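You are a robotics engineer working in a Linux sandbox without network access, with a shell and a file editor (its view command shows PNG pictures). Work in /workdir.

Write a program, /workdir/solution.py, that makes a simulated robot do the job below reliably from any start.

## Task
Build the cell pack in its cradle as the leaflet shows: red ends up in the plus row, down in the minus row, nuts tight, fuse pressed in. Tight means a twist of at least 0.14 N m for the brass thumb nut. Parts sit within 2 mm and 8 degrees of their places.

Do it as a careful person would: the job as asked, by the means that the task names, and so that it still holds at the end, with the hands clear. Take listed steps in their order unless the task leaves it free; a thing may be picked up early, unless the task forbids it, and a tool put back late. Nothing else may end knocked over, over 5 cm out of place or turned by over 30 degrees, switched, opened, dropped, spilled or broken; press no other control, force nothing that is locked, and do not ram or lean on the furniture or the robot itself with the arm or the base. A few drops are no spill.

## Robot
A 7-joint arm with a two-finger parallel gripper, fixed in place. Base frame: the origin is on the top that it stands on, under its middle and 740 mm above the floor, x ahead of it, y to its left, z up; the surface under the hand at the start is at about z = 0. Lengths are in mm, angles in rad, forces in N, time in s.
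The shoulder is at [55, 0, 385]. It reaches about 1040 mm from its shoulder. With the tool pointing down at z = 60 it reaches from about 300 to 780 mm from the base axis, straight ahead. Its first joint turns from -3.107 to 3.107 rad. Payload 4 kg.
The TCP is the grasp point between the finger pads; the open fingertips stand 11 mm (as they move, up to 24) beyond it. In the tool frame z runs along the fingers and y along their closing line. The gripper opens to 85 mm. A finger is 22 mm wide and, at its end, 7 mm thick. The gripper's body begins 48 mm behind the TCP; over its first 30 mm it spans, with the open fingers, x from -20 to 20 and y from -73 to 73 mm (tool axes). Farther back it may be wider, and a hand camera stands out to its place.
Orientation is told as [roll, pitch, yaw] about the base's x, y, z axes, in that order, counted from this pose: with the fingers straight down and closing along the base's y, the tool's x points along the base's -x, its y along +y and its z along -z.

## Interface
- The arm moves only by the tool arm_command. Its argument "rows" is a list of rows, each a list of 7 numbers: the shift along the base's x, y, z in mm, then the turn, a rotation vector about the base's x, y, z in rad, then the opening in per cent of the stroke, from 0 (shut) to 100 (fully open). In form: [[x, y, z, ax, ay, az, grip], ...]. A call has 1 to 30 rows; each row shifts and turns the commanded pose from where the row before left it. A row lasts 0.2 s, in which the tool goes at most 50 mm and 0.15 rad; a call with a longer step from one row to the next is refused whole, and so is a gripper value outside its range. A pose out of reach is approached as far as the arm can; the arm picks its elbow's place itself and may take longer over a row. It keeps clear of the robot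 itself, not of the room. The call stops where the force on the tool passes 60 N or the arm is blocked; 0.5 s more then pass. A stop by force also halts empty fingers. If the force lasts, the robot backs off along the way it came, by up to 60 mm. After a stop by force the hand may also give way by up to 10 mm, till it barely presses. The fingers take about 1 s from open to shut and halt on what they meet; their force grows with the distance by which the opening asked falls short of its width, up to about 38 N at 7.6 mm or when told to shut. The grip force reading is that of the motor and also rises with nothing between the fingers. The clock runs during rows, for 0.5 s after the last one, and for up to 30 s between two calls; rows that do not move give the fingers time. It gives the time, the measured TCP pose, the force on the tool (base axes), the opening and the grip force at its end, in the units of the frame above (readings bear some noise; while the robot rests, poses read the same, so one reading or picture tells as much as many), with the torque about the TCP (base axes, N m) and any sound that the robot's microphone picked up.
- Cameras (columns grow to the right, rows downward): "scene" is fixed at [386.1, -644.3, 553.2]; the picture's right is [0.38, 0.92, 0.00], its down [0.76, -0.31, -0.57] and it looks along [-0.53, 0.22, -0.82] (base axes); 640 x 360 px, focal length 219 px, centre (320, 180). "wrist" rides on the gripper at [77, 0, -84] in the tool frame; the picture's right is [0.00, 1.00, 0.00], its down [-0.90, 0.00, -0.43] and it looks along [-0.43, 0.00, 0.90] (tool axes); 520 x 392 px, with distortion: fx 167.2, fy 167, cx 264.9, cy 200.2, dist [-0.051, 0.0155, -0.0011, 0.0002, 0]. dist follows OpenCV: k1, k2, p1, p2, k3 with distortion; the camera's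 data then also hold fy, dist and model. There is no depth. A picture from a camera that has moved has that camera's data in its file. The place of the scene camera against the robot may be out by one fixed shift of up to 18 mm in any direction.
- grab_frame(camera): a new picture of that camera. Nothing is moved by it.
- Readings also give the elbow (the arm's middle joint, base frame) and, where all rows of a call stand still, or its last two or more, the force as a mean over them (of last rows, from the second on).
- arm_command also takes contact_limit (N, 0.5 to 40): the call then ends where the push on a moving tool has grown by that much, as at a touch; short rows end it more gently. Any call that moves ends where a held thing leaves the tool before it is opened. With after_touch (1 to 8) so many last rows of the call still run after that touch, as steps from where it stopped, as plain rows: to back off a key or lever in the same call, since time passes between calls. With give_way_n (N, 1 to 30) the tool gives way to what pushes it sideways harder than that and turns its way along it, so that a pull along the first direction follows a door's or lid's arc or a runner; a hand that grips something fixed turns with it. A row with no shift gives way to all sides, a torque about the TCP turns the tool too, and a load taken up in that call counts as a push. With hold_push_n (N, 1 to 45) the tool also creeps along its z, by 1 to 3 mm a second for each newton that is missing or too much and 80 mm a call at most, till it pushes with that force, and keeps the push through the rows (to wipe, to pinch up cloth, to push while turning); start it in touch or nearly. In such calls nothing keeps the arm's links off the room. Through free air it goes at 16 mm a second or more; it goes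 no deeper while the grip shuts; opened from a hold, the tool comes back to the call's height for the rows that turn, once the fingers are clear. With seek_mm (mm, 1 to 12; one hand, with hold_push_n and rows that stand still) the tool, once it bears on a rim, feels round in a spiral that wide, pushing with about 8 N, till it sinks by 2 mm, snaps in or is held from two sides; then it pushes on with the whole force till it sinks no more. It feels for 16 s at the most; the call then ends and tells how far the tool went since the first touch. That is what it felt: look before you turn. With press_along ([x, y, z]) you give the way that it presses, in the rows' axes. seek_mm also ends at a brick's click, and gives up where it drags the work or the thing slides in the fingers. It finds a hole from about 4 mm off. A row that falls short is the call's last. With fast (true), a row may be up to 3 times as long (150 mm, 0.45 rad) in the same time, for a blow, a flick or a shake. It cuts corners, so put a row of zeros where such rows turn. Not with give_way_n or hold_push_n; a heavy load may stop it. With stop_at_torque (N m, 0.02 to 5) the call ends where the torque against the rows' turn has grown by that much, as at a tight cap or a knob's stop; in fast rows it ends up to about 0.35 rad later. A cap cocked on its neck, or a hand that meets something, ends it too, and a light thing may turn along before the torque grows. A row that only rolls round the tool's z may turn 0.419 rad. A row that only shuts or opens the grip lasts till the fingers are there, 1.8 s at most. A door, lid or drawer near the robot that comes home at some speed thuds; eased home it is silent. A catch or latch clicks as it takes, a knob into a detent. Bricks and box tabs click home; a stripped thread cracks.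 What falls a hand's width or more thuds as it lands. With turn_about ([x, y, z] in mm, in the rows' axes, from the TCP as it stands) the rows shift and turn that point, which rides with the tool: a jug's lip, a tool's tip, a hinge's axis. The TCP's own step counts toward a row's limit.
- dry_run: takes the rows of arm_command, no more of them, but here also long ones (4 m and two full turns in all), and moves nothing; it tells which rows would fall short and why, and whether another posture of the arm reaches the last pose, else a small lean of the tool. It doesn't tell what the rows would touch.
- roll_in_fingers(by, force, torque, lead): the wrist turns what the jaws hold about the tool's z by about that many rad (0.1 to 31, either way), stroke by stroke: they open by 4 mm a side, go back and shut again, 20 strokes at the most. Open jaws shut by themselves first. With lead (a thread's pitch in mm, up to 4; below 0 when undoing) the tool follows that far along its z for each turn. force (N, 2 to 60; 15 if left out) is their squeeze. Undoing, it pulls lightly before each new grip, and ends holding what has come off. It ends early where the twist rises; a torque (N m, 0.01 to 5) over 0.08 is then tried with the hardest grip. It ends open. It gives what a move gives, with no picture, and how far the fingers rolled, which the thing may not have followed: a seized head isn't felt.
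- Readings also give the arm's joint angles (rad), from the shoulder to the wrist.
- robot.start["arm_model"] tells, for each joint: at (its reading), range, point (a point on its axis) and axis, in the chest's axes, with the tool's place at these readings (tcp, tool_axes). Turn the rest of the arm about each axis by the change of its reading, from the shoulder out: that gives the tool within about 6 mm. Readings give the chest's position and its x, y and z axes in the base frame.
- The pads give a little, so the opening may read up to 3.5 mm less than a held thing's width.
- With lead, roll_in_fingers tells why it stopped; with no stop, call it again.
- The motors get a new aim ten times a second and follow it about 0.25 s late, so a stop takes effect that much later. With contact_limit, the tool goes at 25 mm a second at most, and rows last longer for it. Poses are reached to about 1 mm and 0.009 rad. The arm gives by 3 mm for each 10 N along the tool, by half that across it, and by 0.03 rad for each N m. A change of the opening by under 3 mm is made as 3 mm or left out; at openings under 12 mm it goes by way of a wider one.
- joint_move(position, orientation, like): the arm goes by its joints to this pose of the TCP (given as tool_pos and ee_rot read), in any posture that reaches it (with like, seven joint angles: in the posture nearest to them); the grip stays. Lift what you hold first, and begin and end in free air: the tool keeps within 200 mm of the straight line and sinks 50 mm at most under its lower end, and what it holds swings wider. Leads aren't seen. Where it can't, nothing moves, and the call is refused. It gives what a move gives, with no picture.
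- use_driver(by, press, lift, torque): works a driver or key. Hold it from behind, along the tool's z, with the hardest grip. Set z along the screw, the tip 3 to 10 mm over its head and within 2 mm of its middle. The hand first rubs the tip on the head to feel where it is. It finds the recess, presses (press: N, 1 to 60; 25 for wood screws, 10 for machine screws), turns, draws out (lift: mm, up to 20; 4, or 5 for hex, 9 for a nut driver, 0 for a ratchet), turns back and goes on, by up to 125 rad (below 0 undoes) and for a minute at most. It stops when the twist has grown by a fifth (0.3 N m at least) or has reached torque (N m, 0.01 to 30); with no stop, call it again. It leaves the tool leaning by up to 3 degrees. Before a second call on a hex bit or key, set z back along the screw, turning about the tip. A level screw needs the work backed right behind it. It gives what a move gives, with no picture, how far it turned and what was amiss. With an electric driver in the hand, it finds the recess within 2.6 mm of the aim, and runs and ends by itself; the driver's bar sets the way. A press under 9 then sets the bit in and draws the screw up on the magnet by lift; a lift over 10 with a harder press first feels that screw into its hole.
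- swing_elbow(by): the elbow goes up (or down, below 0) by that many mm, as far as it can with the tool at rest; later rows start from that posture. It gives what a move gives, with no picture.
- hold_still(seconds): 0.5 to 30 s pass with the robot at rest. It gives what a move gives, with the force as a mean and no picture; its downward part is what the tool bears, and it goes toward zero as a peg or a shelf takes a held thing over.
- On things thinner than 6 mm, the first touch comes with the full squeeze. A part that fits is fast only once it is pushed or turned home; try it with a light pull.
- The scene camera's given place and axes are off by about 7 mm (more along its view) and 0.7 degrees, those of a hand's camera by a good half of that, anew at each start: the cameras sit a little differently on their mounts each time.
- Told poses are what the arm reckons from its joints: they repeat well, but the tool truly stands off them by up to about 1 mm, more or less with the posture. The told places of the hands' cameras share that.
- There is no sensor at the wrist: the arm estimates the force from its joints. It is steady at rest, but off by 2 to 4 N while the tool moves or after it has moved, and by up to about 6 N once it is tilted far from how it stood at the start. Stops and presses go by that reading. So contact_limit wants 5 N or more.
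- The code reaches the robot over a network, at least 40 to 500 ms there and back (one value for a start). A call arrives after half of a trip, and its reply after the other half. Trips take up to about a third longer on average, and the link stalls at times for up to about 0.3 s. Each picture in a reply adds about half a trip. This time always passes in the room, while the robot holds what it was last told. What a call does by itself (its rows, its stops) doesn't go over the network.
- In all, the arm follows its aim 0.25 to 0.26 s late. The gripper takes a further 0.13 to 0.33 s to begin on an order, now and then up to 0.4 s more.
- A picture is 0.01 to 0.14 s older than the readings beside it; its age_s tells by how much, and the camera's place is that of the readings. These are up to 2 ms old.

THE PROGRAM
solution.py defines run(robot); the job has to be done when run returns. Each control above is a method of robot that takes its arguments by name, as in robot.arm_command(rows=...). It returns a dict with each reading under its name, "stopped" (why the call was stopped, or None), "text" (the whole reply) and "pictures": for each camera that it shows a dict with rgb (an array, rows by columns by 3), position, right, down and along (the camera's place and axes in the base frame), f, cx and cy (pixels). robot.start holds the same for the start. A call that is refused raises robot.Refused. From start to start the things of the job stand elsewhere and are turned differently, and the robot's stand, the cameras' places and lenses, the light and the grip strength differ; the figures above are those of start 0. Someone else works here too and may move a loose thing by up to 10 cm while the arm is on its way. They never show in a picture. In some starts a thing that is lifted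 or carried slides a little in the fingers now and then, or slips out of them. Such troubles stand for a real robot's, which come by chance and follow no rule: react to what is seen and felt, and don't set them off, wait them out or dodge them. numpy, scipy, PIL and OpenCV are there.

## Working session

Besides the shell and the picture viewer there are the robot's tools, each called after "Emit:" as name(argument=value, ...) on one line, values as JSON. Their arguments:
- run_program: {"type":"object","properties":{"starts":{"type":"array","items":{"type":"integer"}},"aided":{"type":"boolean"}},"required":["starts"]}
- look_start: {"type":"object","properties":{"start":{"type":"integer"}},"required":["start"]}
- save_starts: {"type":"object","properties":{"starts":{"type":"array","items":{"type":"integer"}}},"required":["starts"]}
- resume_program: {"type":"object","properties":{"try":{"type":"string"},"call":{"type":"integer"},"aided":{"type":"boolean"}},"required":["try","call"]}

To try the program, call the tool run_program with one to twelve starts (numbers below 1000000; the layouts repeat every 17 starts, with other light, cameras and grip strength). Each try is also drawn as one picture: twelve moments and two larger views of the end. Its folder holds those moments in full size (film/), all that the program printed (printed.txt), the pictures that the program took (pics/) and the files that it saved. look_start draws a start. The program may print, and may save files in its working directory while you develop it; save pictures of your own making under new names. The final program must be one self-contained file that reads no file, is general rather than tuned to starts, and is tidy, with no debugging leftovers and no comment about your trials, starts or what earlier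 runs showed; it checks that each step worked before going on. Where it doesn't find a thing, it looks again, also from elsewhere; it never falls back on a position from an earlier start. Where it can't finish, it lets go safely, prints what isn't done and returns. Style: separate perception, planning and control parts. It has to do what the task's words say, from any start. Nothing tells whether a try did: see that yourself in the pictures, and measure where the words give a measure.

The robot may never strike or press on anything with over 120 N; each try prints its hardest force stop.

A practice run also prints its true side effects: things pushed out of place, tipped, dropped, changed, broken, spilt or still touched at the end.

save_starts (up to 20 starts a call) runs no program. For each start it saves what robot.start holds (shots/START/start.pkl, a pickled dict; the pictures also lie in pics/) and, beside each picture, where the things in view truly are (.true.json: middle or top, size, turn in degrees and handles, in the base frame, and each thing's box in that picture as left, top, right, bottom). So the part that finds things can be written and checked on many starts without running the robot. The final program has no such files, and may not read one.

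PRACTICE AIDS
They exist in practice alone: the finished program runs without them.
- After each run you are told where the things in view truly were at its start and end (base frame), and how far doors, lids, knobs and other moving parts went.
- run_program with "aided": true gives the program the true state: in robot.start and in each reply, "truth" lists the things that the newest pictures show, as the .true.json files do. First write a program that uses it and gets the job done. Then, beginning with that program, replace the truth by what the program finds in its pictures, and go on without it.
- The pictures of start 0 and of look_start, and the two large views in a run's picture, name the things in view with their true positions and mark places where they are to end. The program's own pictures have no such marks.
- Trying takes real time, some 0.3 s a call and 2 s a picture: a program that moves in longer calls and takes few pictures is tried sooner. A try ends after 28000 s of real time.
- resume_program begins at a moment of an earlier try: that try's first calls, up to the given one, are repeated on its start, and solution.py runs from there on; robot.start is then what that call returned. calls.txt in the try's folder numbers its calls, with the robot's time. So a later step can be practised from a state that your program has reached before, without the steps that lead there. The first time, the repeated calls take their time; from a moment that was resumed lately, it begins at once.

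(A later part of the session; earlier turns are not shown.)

```bash
cd /workdir && cat src/c_perception.py src/d_finding.py
```

```text
# =============================================================================
# Perception
# =============================================================================

HUES = {"red": (358, 13), "copper": (25, 10), "brass": (38, 8), "yellow": (52, 9),
        "green": (145, 20), "teal": (184, 17), "blue": (222, 16)}
BOARD_RGB = np.array([113.0, 118.0, 127.0])
PROFILE_STEP = 0.5


class Camera:
    """What is learnt about the hand camera: the error of its mount and its colour cast."""

    def __init__(self):
        self.mount_error = np.eye(4)
        self.gains = np.ones(3)


class View:
    """A picture of the hand camera."""

    def __init__(self, picture, camera, tool, gap):
        self.camera, self.raw, self.tool, self.gap = camera, picture["rgb"], tool, gap
        axes = np.array([picture[name] for name in ("right", "down", "along")], float).T
        self.told = shift(picture["position"]) @ turn(Rotation.from_matrix(axes).as_rotvec())
        self.focal = np.array([picture["f"], picture.get("fy", picture["f"])])
        self.centre = np.array([picture["cx"], picture["cy"]])
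        self.distortion = picture.get("dist", np.zeros(5))
        self.hand = [solid.at(tool) for solid in hand_solids(round(gap))[:-2]]
        self.cache = {}

    @property
    def pose(self):
        return self.told @ self.camera.mount_error

    @property
    def eye(self):
        return self.pose[:3, 3]

    def project(self, points):
        pose = self.pose
        local = (points - pose[:3, 3]) @ pose[:3, :3]
        depth = np.maximum(local[..., 2], 0.3 * norm(local))
        x, y = local[..., 0] / depth, local[..., 1] / depth
        k1, k2, p1, p2, k3 = self.distortion
        r2 = x * x + y * y
        gain = 1 + r2 * (k1 + r2 * (k2 + r2 * k3))
        bent = [x * gain + 2 * p1 * x * y + p2 * (r2 + 2 * x * x), y * gain + p1 * (r2 + 2 * y * y) + 2 * p2 * x * y]
        return np.stack(bent, -1) * self.focal + self.centre

    def within(self, pixels):
        height, width = self.raw.shape[:2]
        return ((pixels > 4) & (pixels < (width - 4, height - 4))).all(-1)

    def sees(self, points, solids=()):
        """Which points are in the picture and hidden neither by the hand nor by the solids."""
        seen = self.within(self.project(points))
        if not seen.any():
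            return seen
        eye, middle = self.eye, points.mean(0)
        spread, sight = norm(points - middle).max(), middle - eye
        for solid in self.hand + list(solids):
            offset = solid.pose[:3, 3] - eye
            aside = norm(offset - sight * np.clip(offset @ sight / (sight @ sight), 0, 1))
            if aside < spread + norm(solid.half):
                seen &= ~solid.hides(eye, points)
        return seen

    def free_of_hand(self):
        """1 for the pixels in which the hand doesn't show, else 0."""
        mask = np.ones(self.raw.shape[:2], np.float32)
        for solid in self.hand:
            pixels = self.project(solid.surface(10.0)[0]).astype(np.int32)
            cv2.fillConvexPoly(mask, cv2.convexHull(pixels), 0)
        return mask

    def image(self, colour=None):
        """The picture without its cast, or how well each pixel fits a colour (0 to 1)."""
        key = (colour, *self.camera.gains)
        if key not in self.cache:
            self.cache[key] = (self.raw * self.camera.gains if colour is None else self.match(colour)).astype(np.float32)
        return self.cache[key]

    def match(self, colour):
        hue, saturation, value = cv2.split(cv2.cvtColor(self.image(), cv2.COLOR_RGB2HSV))
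        if colour == "white":
            return ramp(value, 60, 190) * ramp(saturation, 0.4, 0.25)
        if colour == "bore":
            around = cv2.morphologyEx(value, cv2.MORPH_CLOSE, np.ones((15, 15)))
            return ramp(value / (around + 1), 0.8, 0.4)
        if colour == "beige":
            warmth = self.image() @ np.float32(CONTRASTS["yellow"]) / (value + 1)
            return ramp(warmth, 0.03, 0.07) * ramp(saturation, 0.3, 0.2) * ramp(value, 25, 45)
        middle, width = HUES[colour]
        off = np.abs((hue - middle + 180) % 360 - 180)
        return ramp(off, 1.3 * width, 0.7 * width) * ramp(saturation, 0.2, 0.4) * ramp(value * saturation, 6, 16)

    def sample(self, pixels, colour=None):
        """Values of image(colour) at a table of pixels."""
        return cv2.remap(self.image(colour), pixels.astype(np.float32), None, cv2.INTER_LINEAR,
                         borderMode=cv2.BORDER_REPLICATE)


def balance_colours(camera, views, bench=None):
    """Take the cast out, by the work board's grey or, before that is found, by the whole picture."""
    colours = []
    for view in views:
        if bench is None:
            colours.append(view.raw[:220:4, ::4].reshape(-1, 3) * BOARD_RGB / BOARD_RGB.mean())
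        else:
            spots = carry(bench.pose, [(x, y, BOARD_TOP) for x in range(-330, 331, 20) for y in range(-90, 191, 20)])
            pixels = view.project(spots[view.sees(spots, bench.fixtures())]).astype(int)
            colours.append(view.raw[pixels[:, 1], pixels[:, 0]])
    colours = np.vstack(colours) + 1.0
    level = colours.mean(1, keepdims=True)
    camera.gains = BOARD_RGB / (np.median(colours / level, 0) * np.median(level))


# ---- fitting the edges of a shape to pictures -------------------------------

@dataclass
class Matches:
    """Model edge points, and how far from each the picture's edge lies."""
    points: np.ndarray
    slopes: np.ndarray      # pixels across the edge for each mm that the point moves
    misses: np.ndarray
    strengths: np.ndarray

    def weights(self, scale):
        found = self.strengths > 2.5
        typical = np.median(self.strengths[found]) if found.any() else 1.0
        return found * ramp(self.strengths / typical, 0.15, 0.7) / (1 + (self.misses / scale) ** 2) ** 2

    def rows(self, about):
        """How the misses shrink with a shift and with a turn about a point."""
        return np.hstack([self.slopes, np.cross(self.points - about, self.slopes)])

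    def hits(self):
        return (np.abs(self.misses) < 0.9) & (self.strengths > 4)


def visible_edges(view, shape, pose, solids):
    edges = shape.edges_seen_from(carry(inv(pose), view.eye))
    own = [solid.at(pose) for solid in shape.solids]
    seen = view.sees(carry(pose, edges[0]), [*solids, *own]) if len(edges[0]) else []
    return [column[seen] for column in edges]


def match_edges(view, edges, pose, reach):
    """Search up to `reach` pixels across each model edge for the step in colour."""
    points, contrast = carry(pose, edges[0]), edges[3]
    pixels = view.project(points)
    motion = np.stack([view.project(points + 0.1 * axis) - pixels for axis in (X, Y, Z)], -1) / 0.1
    along, outward = (dot(motion, (v @ pose[:3, :3].T)[:, None]) for v in edges[1:3])
    across = unit(along[:, ::-1] * (1, -1))
    across *= np.sign(dot(across, outward))[:, None]
    steps = np.arange(-round(reach / PROFILE_STEP) - 4, round(reach / PROFILE_STEP) + 5) * PROFILE_STEP
    profile = view.sample(pixels[:, None] + steps[:, None] * across[:, None])
    fall = (profile[:, :-4] + 1.5 * profile[:, 1:-3] - 1.5 * profile[:, 3:-1] - profile[:, 4:]) / 3.5
    steps = steps[2:-2]
    fall = np.where(contrast.any(1)[:, None], dot(fall, contrast[:, None]), norm(fall) / math.sqrt(3))
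    inner = fall[:, 1:-1]
    peaks = (inner >= fall[:, :-2]) & (inner > fall[:, 2:])
    best = (inner * peaks * np.exp(-0.5 * (steps[1:-1] / reach) ** 2)).argmax(1)
    index = np.arange(len(points))
    a, b, c = (fall[index, best + k] for k in range(3))
    misses = steps[best + 1] + PROFILE_STEP * np.clip(0.5 * (a - c) / np.minimum(a - 2 * b + c, -1e-6), -1, 1)
    return Matches(points, dot(motion.transpose(0, 2, 1), across[:, None]), misses, b * peaks[index, best])


def fit_pose(views, shape, pose, spread, solids=(), axes=np.eye(3), reaches=(4, 3, 2, 1.5, 1.5), about=None):
    """Move a shape till its edges lie on those in the views.

    `spread` tells how far the pose may be off, along and about the given axes.
    Returns the pose and the share of the visible edge points that were found.
    """
    about = shape.middle if about is None else about
    frame = np.kron(np.eye(2), axes) * np.asarray(spread, float)
    total, hits = np.zeros(6), []
    for count, reach in enumerate(reaches):
        if count % 2 == 0:
            edges = [(view, visible_edges(view, shape, pose, solids)) for view in views]
        pivot = carry(pose, about)
        lhs, rhs, hits = np.eye(6), -total, []
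        for view, seen in edges:
            if len(seen[0]):
                matches = match_edges(view, seen, pose, reach)
                rows = matches.rows(pivot) @ frame
                weights = matches.weights(reach / 1.5 if reach > 1.5 else 0.7) / 0.6 ** 2
                lhs = lhs + rows.T @ (rows * weights[:, None])
                rhs = rhs + rows.T @ (matches.misses * weights)
                hits.extend(matches.hits())
        step = np.linalg.solve(lhs, rhs)
        total += step
        pose = moved(pose, *np.split(frame @ step, 2), about=pivot)
    return pose, sum(hits) / max(len(hits), 15)


def colour_share(views, shape, pose, solids=()):
    """How well the pictures show each of the shape's colours where it should be (0 to 1)."""
    shares, weights = [], []
    hiding = [*solids, *[solid.at(pose) for solid in shape.solids]]
    for colour, points, normals in shape.colours:
        points, normals, values = carry(pose, points), normals @ pose[:3, :3].T, []
        for view in views:
            facing = points[dot(unit(view.eye - points), normals) > 0.35]
            facing = facing[view.sees(facing, hiding)] if len(facing) else facing
            if len(facing):
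                values.extend(view.sample(view.project(facing)[None], colour)[0])
        if values:
            shares.append(max(np.mean(values), 0.02))
            weights.append(min(len(values), 12))
    return math.exp(np.average(np.log(shares), weights=weights)) if shares else 0.0


# ---- the cradle and the camera's mount --------------------------------------

def plane_grid(frame, xs, ys, z, step):
    """A table of points on a level plane of a frame."""
    x, y = np.meshgrid(np.arange(*xs, step), np.arange(*ys, step))
    return carry(frame, np.stack([x, y, np.full(x.shape, float(z))], -1))


def best_peaks(score, count, radius):
    """The highest places (row, column) of a table, at least `radius` cells apart."""
    score, places = score.copy(), []
    for _ in range(count):
        row, column = np.unravel_index(score.argmax(), score.shape)
        places.append((row, column))
        cv2.circle(score, (int(column), int(row)), int(radius), -9.0, -1)
    return places


def cradle_guesses(view, count=3, step=3.0):
    """Bench poses at which two red and two blue marks show on a dark block, the best first."""
    points = plane_grid(shift(view.eye * (1, 1, 0)), (-480, 480), (-480, 480), CRADLE_TOP, step)
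    pixels = view.project(points)
    seen = view.within(pixels).astype(np.float32)
    rgb = view.sample(pixels)
    level = rgb.mean(-1)
    red, blue = (np.tanh(3 * cv2.GaussianBlur(ramp(rgb @ np.float32(CONTRASTS[c]), 8, 35) * seen, (0, 0), 1.1))
                 for c in ("red", "blue"))
    dark = cv2.blur(ramp(level, 110, 55) * ramp(np.ptp(rgb, axis=-1), 30, 15) * seen, (3, 3))
    plain = ramp(np.ptp(rgb, axis=-1), 40, 20)
    pattern = [(red, (-57, -19.5)), (red, (57, -19.5)), (blue, (-57, 18.5)), (blue, (57, 18.5))]
    pattern += [(dark, (x, 0)) for x in (-35, -12, 12, 35)] + [(plain, (x, 52)) for x in (-40, 40)]
    yaws = np.arange(0, 2 * PI, 0.04)
    scores = []
    for yaw in yaws:
        layers = [np.roll(layer, -np.round(carry(turn(Z, yaw), (*spot, 0))[1::-1] / step).astype(int), (0, 1))
                  for layer, spot in pattern]
        scores.append(np.prod([0.2 + layer for layer in layers[:4]], 0) * (0.1 + np.mean(layers[4:8], 0)) * (1 + np.mean(layers[8:], 0)))
    scores = np.array(scores, np.float32)
    scores += (np.roll(scores, 1, 0) + np.roll(scores, -1, 0)) / 2
    score = scores.max(0) / 2
    return [shift(points[place] * (1, 1, 0)) @ turn(Z, yaws[scores[(slice(None), *place)].argmax()])
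            for place in best_peaks(score, count, 10) if score[place] > 0.15]


def locate_cradle(view):
    """The bench pose that one picture shows and the share of the marks' edges found, or None."""
    fits = [fit_pose([view], CRADLE, guess, (5, 5, 6, 0, 0, 0.04), reaches=(5, 4, 3, 2, 1.5, 1.5)) for guess in cradle_guesses(view)]
    pose, share = max(fits, key=lambda fit: fit[1], default=(None, 0))
    return (moved(pose, -pose[2, 3] * Z), share) if share > 0.5 else None


def centre_mount(camera, first, second):
    """Take most of the mount's error out by two views from opposite sides. Returns the bench pose or None."""
    fits = [locate_cradle(view) for view in (first, second)]
    if None in fits:
        return None
    miss = (fits[1][0] - fits[0][0])[:3, 3] / 2
    camera.mount_error = camera.mount_error @ shift(miss @ first.pose[:3, :3])
    return moved(fits[0][0], miss)


def calibrate(camera, views, bench):
    """Fit the camera's mount and the bench pose to the cradle's marks. Returns the share of edges found."""
    spread = np.array([5, 5, 5, 0.008, 0.008, 0.008, 30, 30, 0.2])
    total, hits = np.zeros(9), []
    for reach in (8, 8, 6, 4, 3, 2, 1.5, 1.5):
        lhs, rhs, hits = np.eye(9), -total, []
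        for view in views:
            edges = visible_edges(view, CRADLE, bench.pose, bench.solids())
            if not len(edges[0]):
                continue
            matches = match_edges(view, edges, bench.pose, reach)
            of_mount = -matches.rows(view.eye) @ np.kron(np.eye(2), view.pose[:3, :3])
            rows = np.hstack([of_mount, matches.rows(bench.pose[:3, 3])[:, [0, 1, 5]]]) * spread
            weights = matches.weights(reach / 2)
            lhs = lhs + rows.T @ (rows * weights[:, None])
            rhs = rhs + rows.T @ (matches.misses * weights)
            hits.extend(matches.hits())
        step = np.linalg.solve(lhs, rhs)
        total += step
        step = step * spread
        camera.mount_error = camera.mount_error @ shift(step[:3]) @ turn(step[3:6])
        bench.pose = moved(bench.pose, (*step[6:8], 0), step[8] * Z)
    return np.mean(hits) if hits else 0.0


# ---- finding the loose parts ------------------------------------------------

class Scan:
    """The colours in the space above the bench, as far as several views agree on them."""
    STEP, MARGIN = 2.0, 50

    def __init__(self, views, bench, ground_height):
        self.views = [(view, view.free_of_hand()) for view in views]
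        self.ground = plane_grid(bench.pose, SEARCH_X, SEARCH_Y, 0, self.STEP)
        self.ground[..., 2] = ground_height(self.ground)
        self.sights, self.layers = {}, {}

    def sight(self, height):
        """For each view: where a layer lies in it, and how much the view counts there."""
        if height not in self.sights:
            points = self.ground + height * Z
            self.sights[height] = []
            for view, free in self.views:
                pixels = view.project(points).astype(np.float32)
                weight = cv2.remap(free, pixels, None, cv2.INTER_NEAREST) / norm(points - view.eye)
                weight *= ~ROBOT_FOOT.hides(view.eye, points.reshape(-1, 3)).reshape(weight.shape)
                self.sights[height].append((view, pixels, weight.astype(np.float32)))
        return self.sights[height]

    def layer(self, colour, height):
        if (colour, height) not in self.layers:
            total = sum(view.sample(pixels, colour) * weight for view, pixels, weight in self.sight(height))
            mean = total / (sum(weight for _, _, weight in self.sight(height)) + 1e-3)
            self.layers[colour, height] = np.pad(mean, self.MARGIN)
        return self.layers[colour, height]

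    def mean(self, colour, points):
        """The mean of a colour over a pattern of points, for every place of the pattern."""
        rows, columns = self.ground.shape[:2]
        total = np.zeros((rows, columns), np.float32)
        for x, y, height in points:
            i, j = (self.MARGIN + round(v / self.STEP) for v in (y, x))
            total += self.layer(colour, 6 * int(height / 6) + 2)[i:i + rows, j:j + columns]
        return total / len(points)


class Rest:
    """One way in which a kind of part lies on a level floor, and its pattern of colours."""

    def __init__(self, kind, tilt=UPRIGHT, yaw_span=0.0, propped=0.0):
        self.kind, shape = kind, SHAPES[kind]
        self.pose = shift(propped * Z) @ laid(kind, tilt)
        self.yaws = np.arange(0, yaw_span or 1e-3, min(0.4, 5 / shape.radius))
        self.pattern = [(solid.colour, *self.probes(shape, solid)) for solid in shape.solids if solid.colour]
        if tilt[2, 2] < -0.5:
            del self.pattern[1:]    # a cell's red end or a bar's post may be hidden then
        if tilt[2, 2] > 0.5:
            for colour, points in shape.marks:
                self.pattern.append((colour, carry(self.pose, points), carry(self.pose, ring(6) * 6 + points[0])))

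    def probes(self, shape, solid):
        """Points within a solid, where its colour should show, and beside it, where it should not."""
        pick = np.random.default_rng(0).permutation
        inside = Solid(solid.pose, np.maximum(solid.half - 2.5, 0.1), solid.round).surface(4.0)[0]
        for centre, radius in shape.holes:
            inside = inside[norm((inside - centre)[:, :2 if radius > 9 else 3]) > radius]
        placed = solid.at(self.pose)
        points, normals = placed.surface(4.0)
        beside = pick((points + 6 * normals)[np.abs(normals[:, 2]) < 0.3])[:16]
        beside[:, 2] = placed.pose[2, 3]
        openings = [carry(self.pose, centre) for centre, radius in shape.holes if radius > 9]
        return pick(carry(self.pose, inside))[:28], np.array([*beside, *openings, *openings])

    def score(self, scan, yaw):
        spin = turn(Z, yaw)
        scores = [scan.mean(colour, carry(spin, inside)) - scan.mean(colour, carry(spin, beside))
                  for colour, inside, beside in self.pattern]
        return np.prod(np.maximum(scores, 0), 0) ** (1 / len(scores))

    def guesses(self, scan, bench, count):
        scores = np.array([self.score(scan, yaw) for yaw in self.yaws])
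        score, poses = scores.max(0), []
        for row, column in best_peaks(score, count, 6):
            if score[row, column] > max(0.1, 0.4 * score.max()):
                spin = turn(Z, heading(bench.pose[:3, 0]) + self.yaws[scores[:, row, column].argmax()])
                poses.append(shift(scan.ground[row, column]) @ spin @ self.pose)
        return poses


RESTS = [
    Rest("cell"), Rest("cell", UPSIDE_DOWN), Rest("cell", ON_SIDE, 2 * PI),
    Rest("sleeve"), Rest("sleeve", ON_SIDE, PI), Rest("nut"), Rest("nut", ON_SIDE, PI), Rest("fuse", ON_SIDE, PI),
    Rest("grid", yaw_span=PI, propped=4), Rest("board", yaw_span=2 * PI, propped=4),
    *[Rest(bar, tilt, span, propped) for bar in ("plus bar", "minus bar")
      for tilt, span, propped in ((UPRIGHT, PI, 3), (ON_SIDE, 2 * PI, 0))],
]
# How a part may come to lie after a fall.
ODD_RESTS = [
    *[Rest("cell", turn(X, roll), 2 * PI) for roll in (0.5, 1.15, 2.0, 2.65)],
    *[Rest("sleeve", turn(X, roll), 2 * PI) for roll in (0.5, 1.15)], Rest("nut", turn(X, 0.6), 2 * PI),
    *[Rest("fuse", tilt, 2 * PI) for tilt in (UPRIGHT, UPSIDE_DOWN, turn(Y, PI / 2), turn(X, 1.0), turn(X, 2.15))],
    *[Rest(bar, tilt, 2 * PI) for bar in ("plus bar", "minus bar")
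      for tilt in (turn(X, 0.7), turn(X, 2.3), UPSIDE_DOWN, turn(Y, 0.35))],
    *[Rest(plate, turn(axis, 0.35), 2 * PI) for plate in ("grid", "board") for axis in (X, Y)],
]


def nearest_views(views, point, count, solids=()):
    seeing = [view for view in views if view.sees(point[None], solids)[0]]
    return sorted(seeing, key=lambda view: norm(view.eye - point))[:count]


def blade_gap(views, pose):
    """How much darker the gap between a fuse's blades shows than the blades."""
    spots = carry(pose, [[(x, 0, z) for z in (1.5, 3, 4.5)] for x in (-4.6, 0, 4.6)])
    levels = np.mean([view.sample(view.project(spots)).mean((1, 2)) for view in views], 0)
    return min(levels[0], levels[2]) - levels[1]


def measure(views, part, bench, spread=None):
    """The part as it fits the views best, with a score (0 to 1) for its edges and colours."""
    shape, tilt = part.shape, min(0.15, part.shape.radius / 200)
    near = [solid for solid in bench.solids(without=part) if solid.distance(part.middle) < 250]
    pose, edges = fit_pose(views, shape, part.pose, spread or (4, 4, 4, tilt, tilt, 0.15), near,
                           reaches=(5, 4, 3, 2, 1.5, 1.5))
    if part.kind == "fuse" and views and not spread:
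        other_way = pose @ shift((BLADE + FUSE_HEIGHT) * Z) @ turn(Y, PI)
        pose = max(pose, other_way, key=lambda way: blade_gap(views, way))
    return Part(part.kind, pose, math.sqrt(edges * colour_share(views, shape, pose, near)))


def seat_shift(view, bench, point, held):
    """How far a point of the pack lies off its place, as the pack's top or the cradle shows in a view."""
    top = bench.built.get("board") or bench.built.get("grid")
    shape, pose = (top.shape, top.pose) if top else (CRADLE, bench.pose)
    hiding = [solid for part in (*bench.parts(), held) if part is not top for solid in part.solids()]
    seen, share = fit_pose([view], shape, pose, (1, 1, 0.3, 0.002, 0.002, 0.01), hiding, reaches=(3, 2, 1.5, 1.5))
    return (carry(seen @ inv(pose), point) - point) * (1, 1, 0) * (share > 0.45)


def measure_held(view, held, bench):
    """The part in the fingers, with its pose in the tool frame.

    One picture can't tell a shift across the fingers from a slide along them. The
    first is small, as the part was seen when it was gripped; the second goes down.
    """
    shape, pose = held.shape, view.tool @ held.pose
    grip_point = carry(inv(held.pose), (fingertip(view.gap) - 5) * Z)
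    axes = frame_at(0 * Z, Z, view.tool[:3, 1])[:3, :3]

    def fit(start, spread, reaches):
        return fit_pose([view], shape, start, spread, bench.solids(), axes, reaches, grip_point)
    best, share = fit(pose, (0.6, 0.6, 0.15, 0.003, 0.003, 0.01), (3, 2, 1.5, 1.5))
    across = (carry(best, grip_point) - carry(pose, grip_point)) @ axes[:, 0]
    best = shift((np.clip(across, -0.6, 0.6) - across) * axes[:, 0]) @ best
    sway = 0.08 if shape.radius > 20 else 0.003
    slid, slid_share = max((fit(shift(-drop * Z) @ pose, (0.05, 0.6, 2, 0.003, sway, 0.01), (5, 4, 3, 2, 1.5, 1.5))
                            for drop in (0, 4, 8, 12)), key=lambda result: result[1])
    drop = (carry(pose, grip_point) - carry(slid, grip_point))[2]
    if slid_share > share + 0.15 and drop > -1 or slid_share > share - 0.1 and drop > 1.8:
        best, share = slid, slid_share
    return Part(held.kind, inv(view.tool) @ best, share)


def levelled(part, bench):
    """The part level and on the floor, unless it leans on something or lies too far from that."""
    pose, skin, extents = part.pose, part.skin, np.ptp(part.shape.skin, axis=0) / 2
    props = [solid for solid in bench.solids(without=part) if solid.top > BOARD_TOP + 1]
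    free = np.ptp(bench.floor(skin)) == 0 and clearance(skin, props) > 2.5
    for axis, extent in enumerate(extents):
        direction = pose[:3, axis]
        if abs(direction[2]) < min((3.0 if free else 1.3) / extent, 0.4):
            pose = moved(pose, 0 * Z, swing(direction, unit(direction * (1, 1, 0))), part.middle)
    skin = carry(pose, part.shape.skin)
    heights = skin[:, 2] - bench.floor(skin)
    above = heights[heights > -4].min(initial=9)
    return Part(part.kind, shift(-above * Z) @ pose if above < (3 if free else 2) else pose, part.score)


def overlaps(part, other):
    """Do two parts claim the same space?"""
    if norm(part.middle - other.middle) > part.shape.radius + other.shape.radius:
        return False
    return any(np.mean(np.min([solid.distance(a.skin) for solid in b.solids()], 0) < 0.5) > 0.2
               for a, b in ((part, other), (other, part)))


def find_parts(views, bench, wanted, expected=()):
    """The loose parts that the views show: of each kind as many as wanted, or fewer."""
    bare, found = Bench(bench.pose, [], bench.built), []
    candidates = [measure(nearest_views(views, guess.middle, 6), guess, bare) for guess in expected]
    on_floor, on_top = Scan(views, bare, bare.floor), Scan(views, bare, bare.roof)
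    for scan, rests in ((on_floor, RESTS), (on_top, RESTS), (on_floor, ODD_RESTS)):
        unsure = wanted - Counter(part.kind for part in found if part.score > 0.6)
        for rest in [rest for rest in rests if rest.kind in unsure]:
            count = sum(place.kind == rest.kind for place in PLACES) + 5
            for guess in [Part(rest.kind, pose) for pose in rest.guesses(scan, bare, count)]:
                part = measure(nearest_views(views, guess.middle, 6), guess, bare)
                if carry(inv(bench.pose), part.middle)[0] < CABLES_X:   # the leads' plugs look much like parts
                    part.score *= 0.7
                candidates.append(part)
        found = []
        for part in sorted(candidates, key=lambda part: -part.score):
            missing = wanted[part.kind] - sum(other.kind == part.kind for other in found)
            if missing and part.score > 0.4 and not any(overlaps(part, other) for other in found + bare.parts()):
                found.append(levelled(part, bare))
    note("candidates", parts=candidates)
    return found
```

```bash
cd /workdir && cat src/e_planning.py
```

```text
# =============================================================================
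# Planning
# =============================================================================

SHOULDER, UPPER_ARM, FOREARM, WRIST = np.array([60.0, 0.0, 385.0]), 420.8, 314.4, 309.5
DOWN = turn(Y, PI)      # the tool at roll, pitch and yaw 0
CRUISE = 116.0          # only the leaflet stands higher than this on the bench
RELEASE = 5.0           # how far the fingers open to let go


# ---- the arm's reach and its ways -------------------------------------------

def tool_pose(angles):
    """The tool's pose for the joint angles of an arm whose elbow stands upright."""
    base, shoulder, elbow, roll, bend, twist = angles
    return (shift(SHOULDER) @ turn(Z, base) @ turn(Y, shoulder) @ shift(UPPER_ARM * Z) @ turn(Y, elbow)
            @ shift(FOREARM * Z) @ turn(Z, -roll) @ turn(Y, bend) @ turn(Z, PI - twist) @ shift(WRIST * Z))


def wrist_offset(tool):
    return tool[:3, 3] - WRIST * tool[:3, 2] - SHOULDER


def postures(tool):
    """The two sets of joint angles for a pose: the wrist may bend either way."""
    wrist = wrist_offset(tool)
    span = np.clip(norm(wrist), UPPER_ARM - FOREARM + 1, UPPER_ARM + FOREARM - 1)
    elbow = math.acos((span ** 2 - UPPER_ARM ** 2 - FOREARM ** 2) / (2 * UPPER_ARM * FOREARM))
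    shoulder = angle_between(Z, unit(wrist)) - math.asin(FOREARM * math.sin(elbow) / span)
    hand = (turn(Z, heading(wrist)) @ turn(Y, shoulder + elbow))[:3, :3].T @ tool[:3, :3]
    roll, bend, twist = -heading(hand[:, 2]), angle_between(Z, hand[:, 2]), heading(hand[2])
    return [np.array([heading(wrist), shoulder, elbow, wrap(roll + flip), bend * math.cos(flip), wrap(twist + flip)])
            for flip in (0, PI)]


def easiest_posture(tool):
    return min(postures(tool), key=lambda angles: 1.3 * angles[3] ** 2 + angles[5] ** 2)


def strain(tool):
    """0 for a pose that the arm reaches with ease, more near its limits, infinite beyond them."""
    span = norm(wrist_offset(tool))
    if not 262 < span < 724:
        return math.inf
    base, _, _, roll, bend, twist = np.abs(easiest_posture(tool))
    if base > 2.4 or roll > 2.4 or bend > 1.98 or twist > 2.9:
        return math.inf
    limits = ramp(span, 690, 724) + ramp(span, 300, 262) + ramp(twist, 2.2, 2.9)
    return 2 * limits + ramp(roll, 0.5, 2.4) + 0.1 * twist


@lru_cache(maxsize=None)
def hand_skin(gap):
    return np.vstack([solid.surface(4.0 if solid.half.max() < 30 else 12.0)[0] for solid in hand_solids(gap)])


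def raised(tool, skin, level=CRUISE):
    """The tool pose lifted, if need be, till none of the tool's points is below a level."""
    return shift(max(0.0, level - carry(tool, skin)[:, 2].min()) * Z) @ tool


def line(start, goal):
    """The straight path between two poses, as a function of 0 to 1."""
    offset, rotation = (goal - start)[:3, 3], rotation_between(start, goal)
    return lambda u: moved(start, u * offset, u * rotation)


def arc(start, joints, goal, skin, level):
    """A path above a level that keeps the joints within their ranges; `joints` are those at its start."""
    first = min(postures(start), key=lambda angles: abs(angles[3] - joints[4]) + abs(wrap(angles[5] - joints[6])))
    first[5] = joints[6] + wrap(first[5] - joints[6])
    last = easiest_posture(goal)
    stops = [first, last]
    if first[4] * last[4] < 0:      # the wrist passes its stretched pose, which it can only do unrolled
        stops[1:1] = [stop * (1, 1, 1, 0, 1, 1) for stop in stops]
    knots = np.cumsum([0, *(norm(np.diff(stops, axis=0)) + 1e-6)])
    slips = [pose[:3, 3] - tool_pose(angles)[:3, 3] for pose, angles in ((start, first), (goal, last))]

    def path(u):
        pose = tool_pose([np.interp(u * knots[-1], knots, column) for column in np.transpose(stops)])
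        pose[:3, 3] += (1 - u) * slips[0] + u * slips[1]
        pose[2, 3] = (1 - u) * start[2, 3] + u * goal[2, 3]
        return raised(pose, skin, level)
    return path


def stride(a, b, mm, rad=0.13):
    """How many rows of a given length the way between two poses takes."""
    return max(norm((b - a)[:3, 3]) / mm, norm(rotation_between(a, b)) / rad)


def steps(path, mm=42.0):
    """Poses along a path, one for each row of a call; the first and last steps are short."""
    knots = np.linspace(0, 1, 31)
    along = np.cumsum([0, *(stride(a, b, mm) + 1e-9 for a, b in itertools.pairwise(map(path, knots)))])
    if along[-1] < 1e-3:
        return []
    shares = np.cumsum([0.5, *[1.0] * math.floor(along[-1]), 0.5] if along[-1] > 0.5 else [1.0])
    return [path(u) for u in np.interp(shares / shares[-1] * along[-1], along, knots)]


def through(corners, mm):
    """Poses along straight lines from corner to corner."""
    return [pose for a, b in itertools.pairwise(corners) for pose in steps(line(a, b), mm)]


def way_out(tool, gap):
    """The corners of a way up and aside, if a part of the hand is under the robot's foot; else none."""
    points, half = ROBOT_FOOT.local(carry(tool, hand_skin(round(gap)))), ROBOT_FOOT.half
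    under = points[(np.abs(points[:, :2]) < half[:2]).all(1) & (points[:, 2] < 0)]
    if not len(under):
        return []
    exits = [side * (half @ side * side.sum() + 2 - (under @ side).min()) for side in (X, -X, Y, -Y)]
    knee = shift(max(-half[2] - 1 - under[:, 2].max(), 0) * Z) @ tool
    return [knee, shift(min(exits, key=norm)) @ knee]


def route(start, joints, goal, skin, solids):
    """Poses that lead up, across and down to a goal, as low as the tall solids allow."""
    tall, ways = [solid for solid in solids if solid.top > CRUISE], []
    for level in (CRUISE, 200, 300):
        first, last = raised(start, skin, level), raised(goal, skin, level)
        across = steps(arc(first, joints, last, skin, level))
        room = min((clearance(carry(pose, skin[::4]), tall, 15) for pose in across), default=15)
        ways.append((room, through([start, first], 25.0) + across + through([last, goal], 25.0)))
        if room >= 15:
            break
    return max(ways, key=lambda way: way[0])[1]


def looking_down(point, yaw):
    return shift(point) @ turn(Z, yaw) @ DOWN


def viewpoint(tool, skin, solids):
    """The upright pose nearest to a given one that is reached with ease and keeps clear of the solids."""
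    for level in (CRUISE, 200, 260, 320):
        tool = raised(tool, skin, level)
        wrist = wrist_offset(tool)
        flat, (near, far) = norm(wrist[:2]), (math.sqrt(max(span ** 2 - wrist[2] ** 2, 250 ** 2)) for span in (290, 690))
        tool = shift(wrist * (1, 1, 0) * (np.clip(flat, near, far) / flat - 1)) @ tool
        twist = easiest_posture(tool)[5]
        tool = moved(tool, 0 * Z, (np.clip(twist, -2.8, 2.8) - twist) * Z)
        if clearance(carry(tool, skin), solids, 12) >= 12:
            break
    return tool


# ---- grips ------------------------------------------------------------------

SLIGHT_TILTS = tuple(np.radians([0, -8, 8, -16, 16, -25, 25]))
ALL_TILTS = tuple(np.radians(range(-50, 51, 10)))


@dataclass
class Hold:
    """A place where a part can be held, and the ways to try there."""
    frame: np.ndarray       # on top of the part; the fingers close along its y
    width: float
    depths: tuple           # how far the pads reach down, the best first
    offsets: tuple = (0,)   # of the pads along the frame's x, the best first
    tilts: tuple = SLIGHT_TILTS
    slack: float = 4.0      # how far below the width the opening may read


@dataclass
class Grip:
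    hold: Hold
    tool: np.ndarray
    opening: float
    cost: float
    room_cost: float = None

    @cached_property
    def way(self):
        """The corners of the hand's way from the grip up to where it hovers."""
        corners = way_out(self.tool, self.opening) or [shift(25 * self.hold.frame[:3, 2]) @ self.tool]
        return [self.tool, *corners, raised(corners[-1], hand_skin(round(self.opening)))]


def lean_cost(tilt):
    return 2 * abs(tilt) + tilt ** 2


@lru_cache(maxsize=None)
def tool_at_origin(width, depth, tilt):
    """The tool closing along y and reaching so far below the origin, with the ends of its pads centred there."""
    tool = turn(Y, tilt) @ DOWN
    pad = carry(tool, [(x, 0, fingertip(width) - z) for x in np.linspace(-11, 11, 12) for z in range(0, 38, 2)])
    lowest = pad[:, 2].min()
    return shift(-pad[pad[:, 2] <= lowest + min(depth, 12), 0].mean(), 0, -lowest - depth) @ tool


def hold_across(part, point, across, tilts=SLIGHT_TILTS, slack=4.0):
    """A hold from above on the slice of a part round a point, with the fingers closing along a direction."""
    frame = frame_at(point, Z, across)
    skin = carry(inv(frame), part.skin)
    skin = skin[np.abs(skin[:, 0]) < 11]
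    (_, left, low), (_, right, high) = skin.min(0), skin.max(0)
    depths = tuple(round(min(share * (high - low), 20), 1) for share in (0.9, 0.6, 0.3))
    return Hold(frame @ shift(0, (left + right) / 2, high), round(right - left, 1), depths, (0,), tilts, slack)


def round_holds(part):
    _, y, z, _ = part.pose[:3].T
    width, half = 2 * part.shape.solids[0].half[0], part.shape.middle[2]
    if is_upright(part.pose, 0.7):
        top = frame_at(part.middle + half * z * np.sign(z[2]), z * np.sign(z[2]), y)
        depths = {"cell": (20, 14, 32), "sleeve": (16, 12, 30), "nut": (6.5,)}[part.kind]
        offsets, tilts = (0,) if part.kind == "nut" else (0, -5, 5), (*SLIGHT_TILTS, -0.7, 0.7, -0.9, 0.9)
        return [Hold(top @ turn(Z, n * PI / 12), width, depths, offsets, tilts) for n in range(12)]
    top = frame_at(part.middle, Z, unit(np.cross(Z, z))) @ shift(width / 2 * Z)
    return [Hold(top, width, (width - 1.5, width - 3), (0, 11 - half, half - 11), ALL_TILTS)]


def fuse_holds(part):
    x, y, z, _ = part.pose[:3].T
    if abs(y[2]) < 0.7:
        return [hold_across(part, part.middle, axis, ALL_TILTS) for axis in (x, y, z) if abs(axis[2]) < 0.7]
    up = y * np.sign(y[2])
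    top, depths = carry(part.pose, (FUSE_HEIGHT - 3) * Z) + up * FUSE_THICKNESS / 2, (FUSE_THICKNESS - 0.4,)
    ways = ((x, FUSE_WIDTH, 0, (0, -3, 3)), (x, FUSE_WIDTH, 7, (0,)), (z, FUSE_HEIGHT, 6, (0, -6, 6)))
    return [Hold(frame_at(top - below * z, up, across), width, depths, offsets, ALL_TILTS)
            for across, width, below, offsets in ways]


def bar_holds(part):
    x, y, z, _ = part.pose[:3].T
    if z[2] > 0.75:
        return [Hold(frame_at(carry(part.pose, 15 * Z), z, y), 12, (14.2, 11, 7), (0, -5, 5))]
    by_post = Hold(frame_at(carry(part.pose, 16 * Z), Z, x) @ shift(5.8 * Z), 11.6, (10.5,), (0, -1.5, 1.5))
    return [by_post] + [hold_across(part, part.middle, axis) for axis in (y, z) if abs(axis[2]) < 0.75]


def plate_holds(part):
    _, y, z, _ = part.pose[:3].T
    height, width, depths = (8, 56, (11, 7, 5)) if part.kind == "grid" else (3, 54, (5.2, 2.2))
    return [Hold(frame_at(carry(part.pose, height * Z), z, y), width, depths, (0, -20, 20, -40, 40))] if z[2] > 0.7 else []


def holds(part):
    """Where a part can be held as it lies, so that it stays as it is in the fingers."""
    by_kind = {"fuse": fuse_holds, "grid": plate_holds, "board": plate_holds, "plus bar": bar_holds, "minus bar": bar_holds}
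    return by_kind.get(part.kind, round_holds)(part)


def rough_holds(part):
    """Level holds across a part's middle, from any side; it may turn as the fingers shut."""
    first = heading(part.pose[:3, np.ptp(part.shape.skin, axis=0).argmax()])
    options = [hold_across(part, part.middle, carry(turn(Z, first + n * PI / 8), Y), slack=math.inf) for n in range(8)]
    return [hold for hold in options if hold.width < 70]


def grips(options):
    """All the grips that are worth trying at some holds, the plainest first."""
    found, narrowest = [], min((hold.width for hold in options), default=0)
    for hold in options:
        for frame in (hold.frame, hold.frame @ turn(Z, PI)):
            ways = itertools.product(enumerate(hold.depths), enumerate(hold.offsets), hold.tilts)
            for (shallowness, depth), (rank, offset), tilt in ways:
                tool = frame @ shift(offset * X) @ tool_at_origin(hold.width, depth, tilt)
                cost = shallowness + 0.8 * ((rank + 1) // 2) + lean_cost(tilt) + (hold.width - narrowest) / 20
                found += [Grip(hold, tool, hold.width + margin, cost + extra) for margin, extra in ((14, 0), (7, 0.6))]
    return sorted(found, key=lambda grip: grip.cost)


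def crowding(poses, gap, solids):
    """A cost for how near the hand comes to things at a pose and on its way there; infinite if it would touch."""
    skin, cost = hand_skin(round(gap)), 0.0
    swept = np.vstack([carry(poses[0], skin)] + [carry(pose, skin[n % 2::2]) for n, pose in enumerate(poses[1:])])
    fingers = norm(swept - poses[0][:3, 3]) < 90
    for room in itertools.chain(clearances(swept[fingers], solids, 8), clearances(swept[~fingers], solids, 12)):
        if room < 0.3:
            return math.inf
        cost += max(2 / (room + 0.5) - 0.2, 0)
    return cost


# ---- transfers --------------------------------------------------------------

# How a part may be put down between two grips, and how it then comes to lie.
STOPOVERS = {
    "cell": [(UPRIGHT, UPRIGHT), (UPSIDE_DOWN, UPSIDE_DOWN), (ON_SIDE, ON_SIDE)],
    "sleeve": [(UPRIGHT, UPRIGHT), (ON_SIDE, ON_SIDE)],
    "grid": [(UPRIGHT, UPRIGHT)],
    "bar": [(turn(X, 0.4), UPRIGHT), (turn(X, 0.9), UPRIGHT), (turn(X, 2.35), ON_SIDE)],
    "board": [(UPRIGHT, UPRIGHT)],
    "nut": [(UPRIGHT, UPRIGHT), (turn(X, 0.5), UPRIGHT)],
    "fuse": [(tilt, ON_SIDE) for tilt in (ON_SIDE, turn(X, 0.8), turn(X, 2.35), turn(Y, 0.7) @ ON_SIDE)],
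}


@dataclass
class Transfer:
    part: Part
    grip: Grip
    place: Place
    target: np.ndarray          # the part's pose as it is let go
    cost: float
    outcome: np.ndarray = None  # the pose to which it should fall from there

    @property
    def release(self):
        return self.target @ inv(self.part.pose) @ self.grip.tool


class Planner:
    """Chooses how to hold a part and where to take it."""

    def __init__(self, bench):
        self.bench = bench
        self.failed = []    # tool poses of grips that led to trouble

    def transfer(self, part, places, solids=None, options=None):
        """The best way to bring a part to one of the places, or None."""
        solids, best, bound = solids or self.bench.solids(without=part), None, math.inf
        for grip in grips(holds(part)) if options is None else options:
            if grip.cost >= bound:
                break
            if grip.room_cost is None:
                grip.room_cost = self.room_cost(part, grip, solids)
            if grip.cost + grip.room_cost >= bound:
                continue
            for option in sorted(self.endings(part, grip, places), key=lambda option: option.cost):
                if option.cost < bound:
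                    leaving = [shift(height * Z) @ option.release for height in (0, 20, 50)]
                    option.cost += crowding(leaving, grip.hold.width + RELEASE - 1, solids)
                if option.cost < bound:
                    best, bound = option, option.cost
        return best

    def room_cost(self, part, grip, solids):
        """What it costs to reach a grip among the other things."""
        cost = strain(grip.tool) + 2 * sum(np.allclose(grip.tool, tool, atol=[0.2, 0.2, 0.2, 8]) for tool in self.failed)
        if cost == math.inf or (grip.way[1] - grip.tool)[2, 3] < 12:
            return math.inf
        cost += crowding([*grip.way[:-1], shift(25 * Z) @ grip.way[-2]], grip.opening, solids)
        if cost == math.inf or clearance(carry(grip.tool, hand_skin(round(grip.hold.width) + 2)), part.solids()) < 0.2:
            return math.inf
        return cost + strain(grip.way[-1]) / 2

    def endings(self, part, grip, places):
        """The transfers to the places with one grip; a round part may end turned about its axis."""
        for place in places:
            for target in place.targets(self.bench):
                axis, spins = target[:3, 2], [0.0]
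                if part.kind in ROUND_KINDS:
                    closing = (target @ inv(part.pose) @ grip.tool)[:3, 1]
                    across = self.bench.pose[:3, 1] if is_upright(target) else np.cross(Z, axis)
                    first = math.atan2(np.cross(closing, across) @ axis, closing @ across)
                    spins = first + np.arange(place.spins) * 2 * PI / place.spins
                for spin in spins:
                    option = Transfer(part, grip, place, target @ turn(Z, spin), grip.cost + grip.room_cost)
                    lean = angle_between(option.release[:3, 2], -Z)
                    if lean < place.lean:
                        option.cost += lean_cost(lean) + strain(option.release)
                        yield option

    def free_spots(self, part):
        """Points of the work board with room for a part and the hand, the handiest first."""
        points = plane_grid(self.bench.pose, (-300, 301), (-70, 171), BOARD_TOP, 10.0)
        things = [solid for solid in self.bench.solids(without=part) if solid.top > BOARD_TOP + 1]
        room = np.min([solid.distance(points + height * Z) for solid in things for height in (4, 70)], 0) - part.shape.radius
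        score = 100 + np.minimum(room, 50) - 0.1 * np.abs(norm((points - SHOULDER)[..., :2]) - 430)
        return [points[spot] for spot in best_peaks(score * (room > 3), 4, 7) if room[spot] > 3]

    def stopover(self, part, places):
        """A transfer to a free spot, from where the part can be taken anew and brought to one of the places."""
        solids, ways, options = self.bench.solids(without=part), grips(holds(part)), []
        for spot, (tilt, rest) in itertools.product(self.free_spots(part), STOPOVERS[part.kind.split()[-1]]):
            standing = part.kind in ROUND_KINDS and is_upright(tilt)
            for yaw in np.arange(1 if standing else 8) * PI / 4:
                frame = shift(spot) @ turn(Z, yaw)
                pose = frame @ shift(4 * (tilt is not rest) * Z) @ laid(part.kind, tilt)
                place = Place(None, part.kind, inv(self.bench.pose) @ pose, spins=12 if standing else 2)
                first = self.transfer(part, [place], solids, ways)
                if first:
                    first.outcome = frame @ laid(part.kind, rest)
                    second = self.transfer(Part(part.kind, first.outcome), places, solids)
                    options.append((first.cost + (second.cost if second else 100), first))
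            if any(cost < 100 for cost, _ in options):
                break
        return min(options, key=lambda option: option[0], default=(0, None))[1]

    def clear_away(self, part):
        """A transfer that takes a part anyhow to a free spot, where it can settle."""
        resting = laid(part.kind, shift(-part.pose[:3, 3]) @ part.pose)
        places = [Place(None, part.kind, inv(self.bench.pose) @ shift(spot) @ turn(Z, n * PI / 2) @ resting)
                  for spot in self.free_spots(part) for n in range(4)]
        return self.transfer(part, places, options=grips(rough_holds(part)))

    def next_transfer(self, parts, places):
        """Straight to a place if that can be done, else by a stopover, else what makes room for one."""
        for plan in (self.transfer, self.stopover, lambda part, _: self.clear_away(part)):
            transfers = [transfer for part in parts if (transfer := plan(part, places))]
            if transfers:
                return min(transfers, key=lambda transfer: transfer.cost)
        gaps = {other: clearance(part.skin, other.solids(), 40) for part in parts[:1] for other in self.bench.loose}
        blockers = sorted((other for other, gap in gaps.items() if gap < 40 and other not in parts), key=gaps.get)
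        return next(filter(None, map(self.clear_away, blockers)), None)


def parts_for(places, bench):
    """Groups of the loose parts that may go to some places, in the order in which to use them."""
    parts = [part for part in bench.loose if part.kind == places[0].kind]
    if places[0].kind != "cell":
        return [parts]
    ready = [part for part in parts if part.pose[2, 2] * places[0].pose[2, 2] > 0.75]
    lying = [part for part in parts if abs(part.pose[2, 2]) <= 0.75]
    return [ready, lying] if len(ready) >= len(places) else [lying, ready or parts]
```

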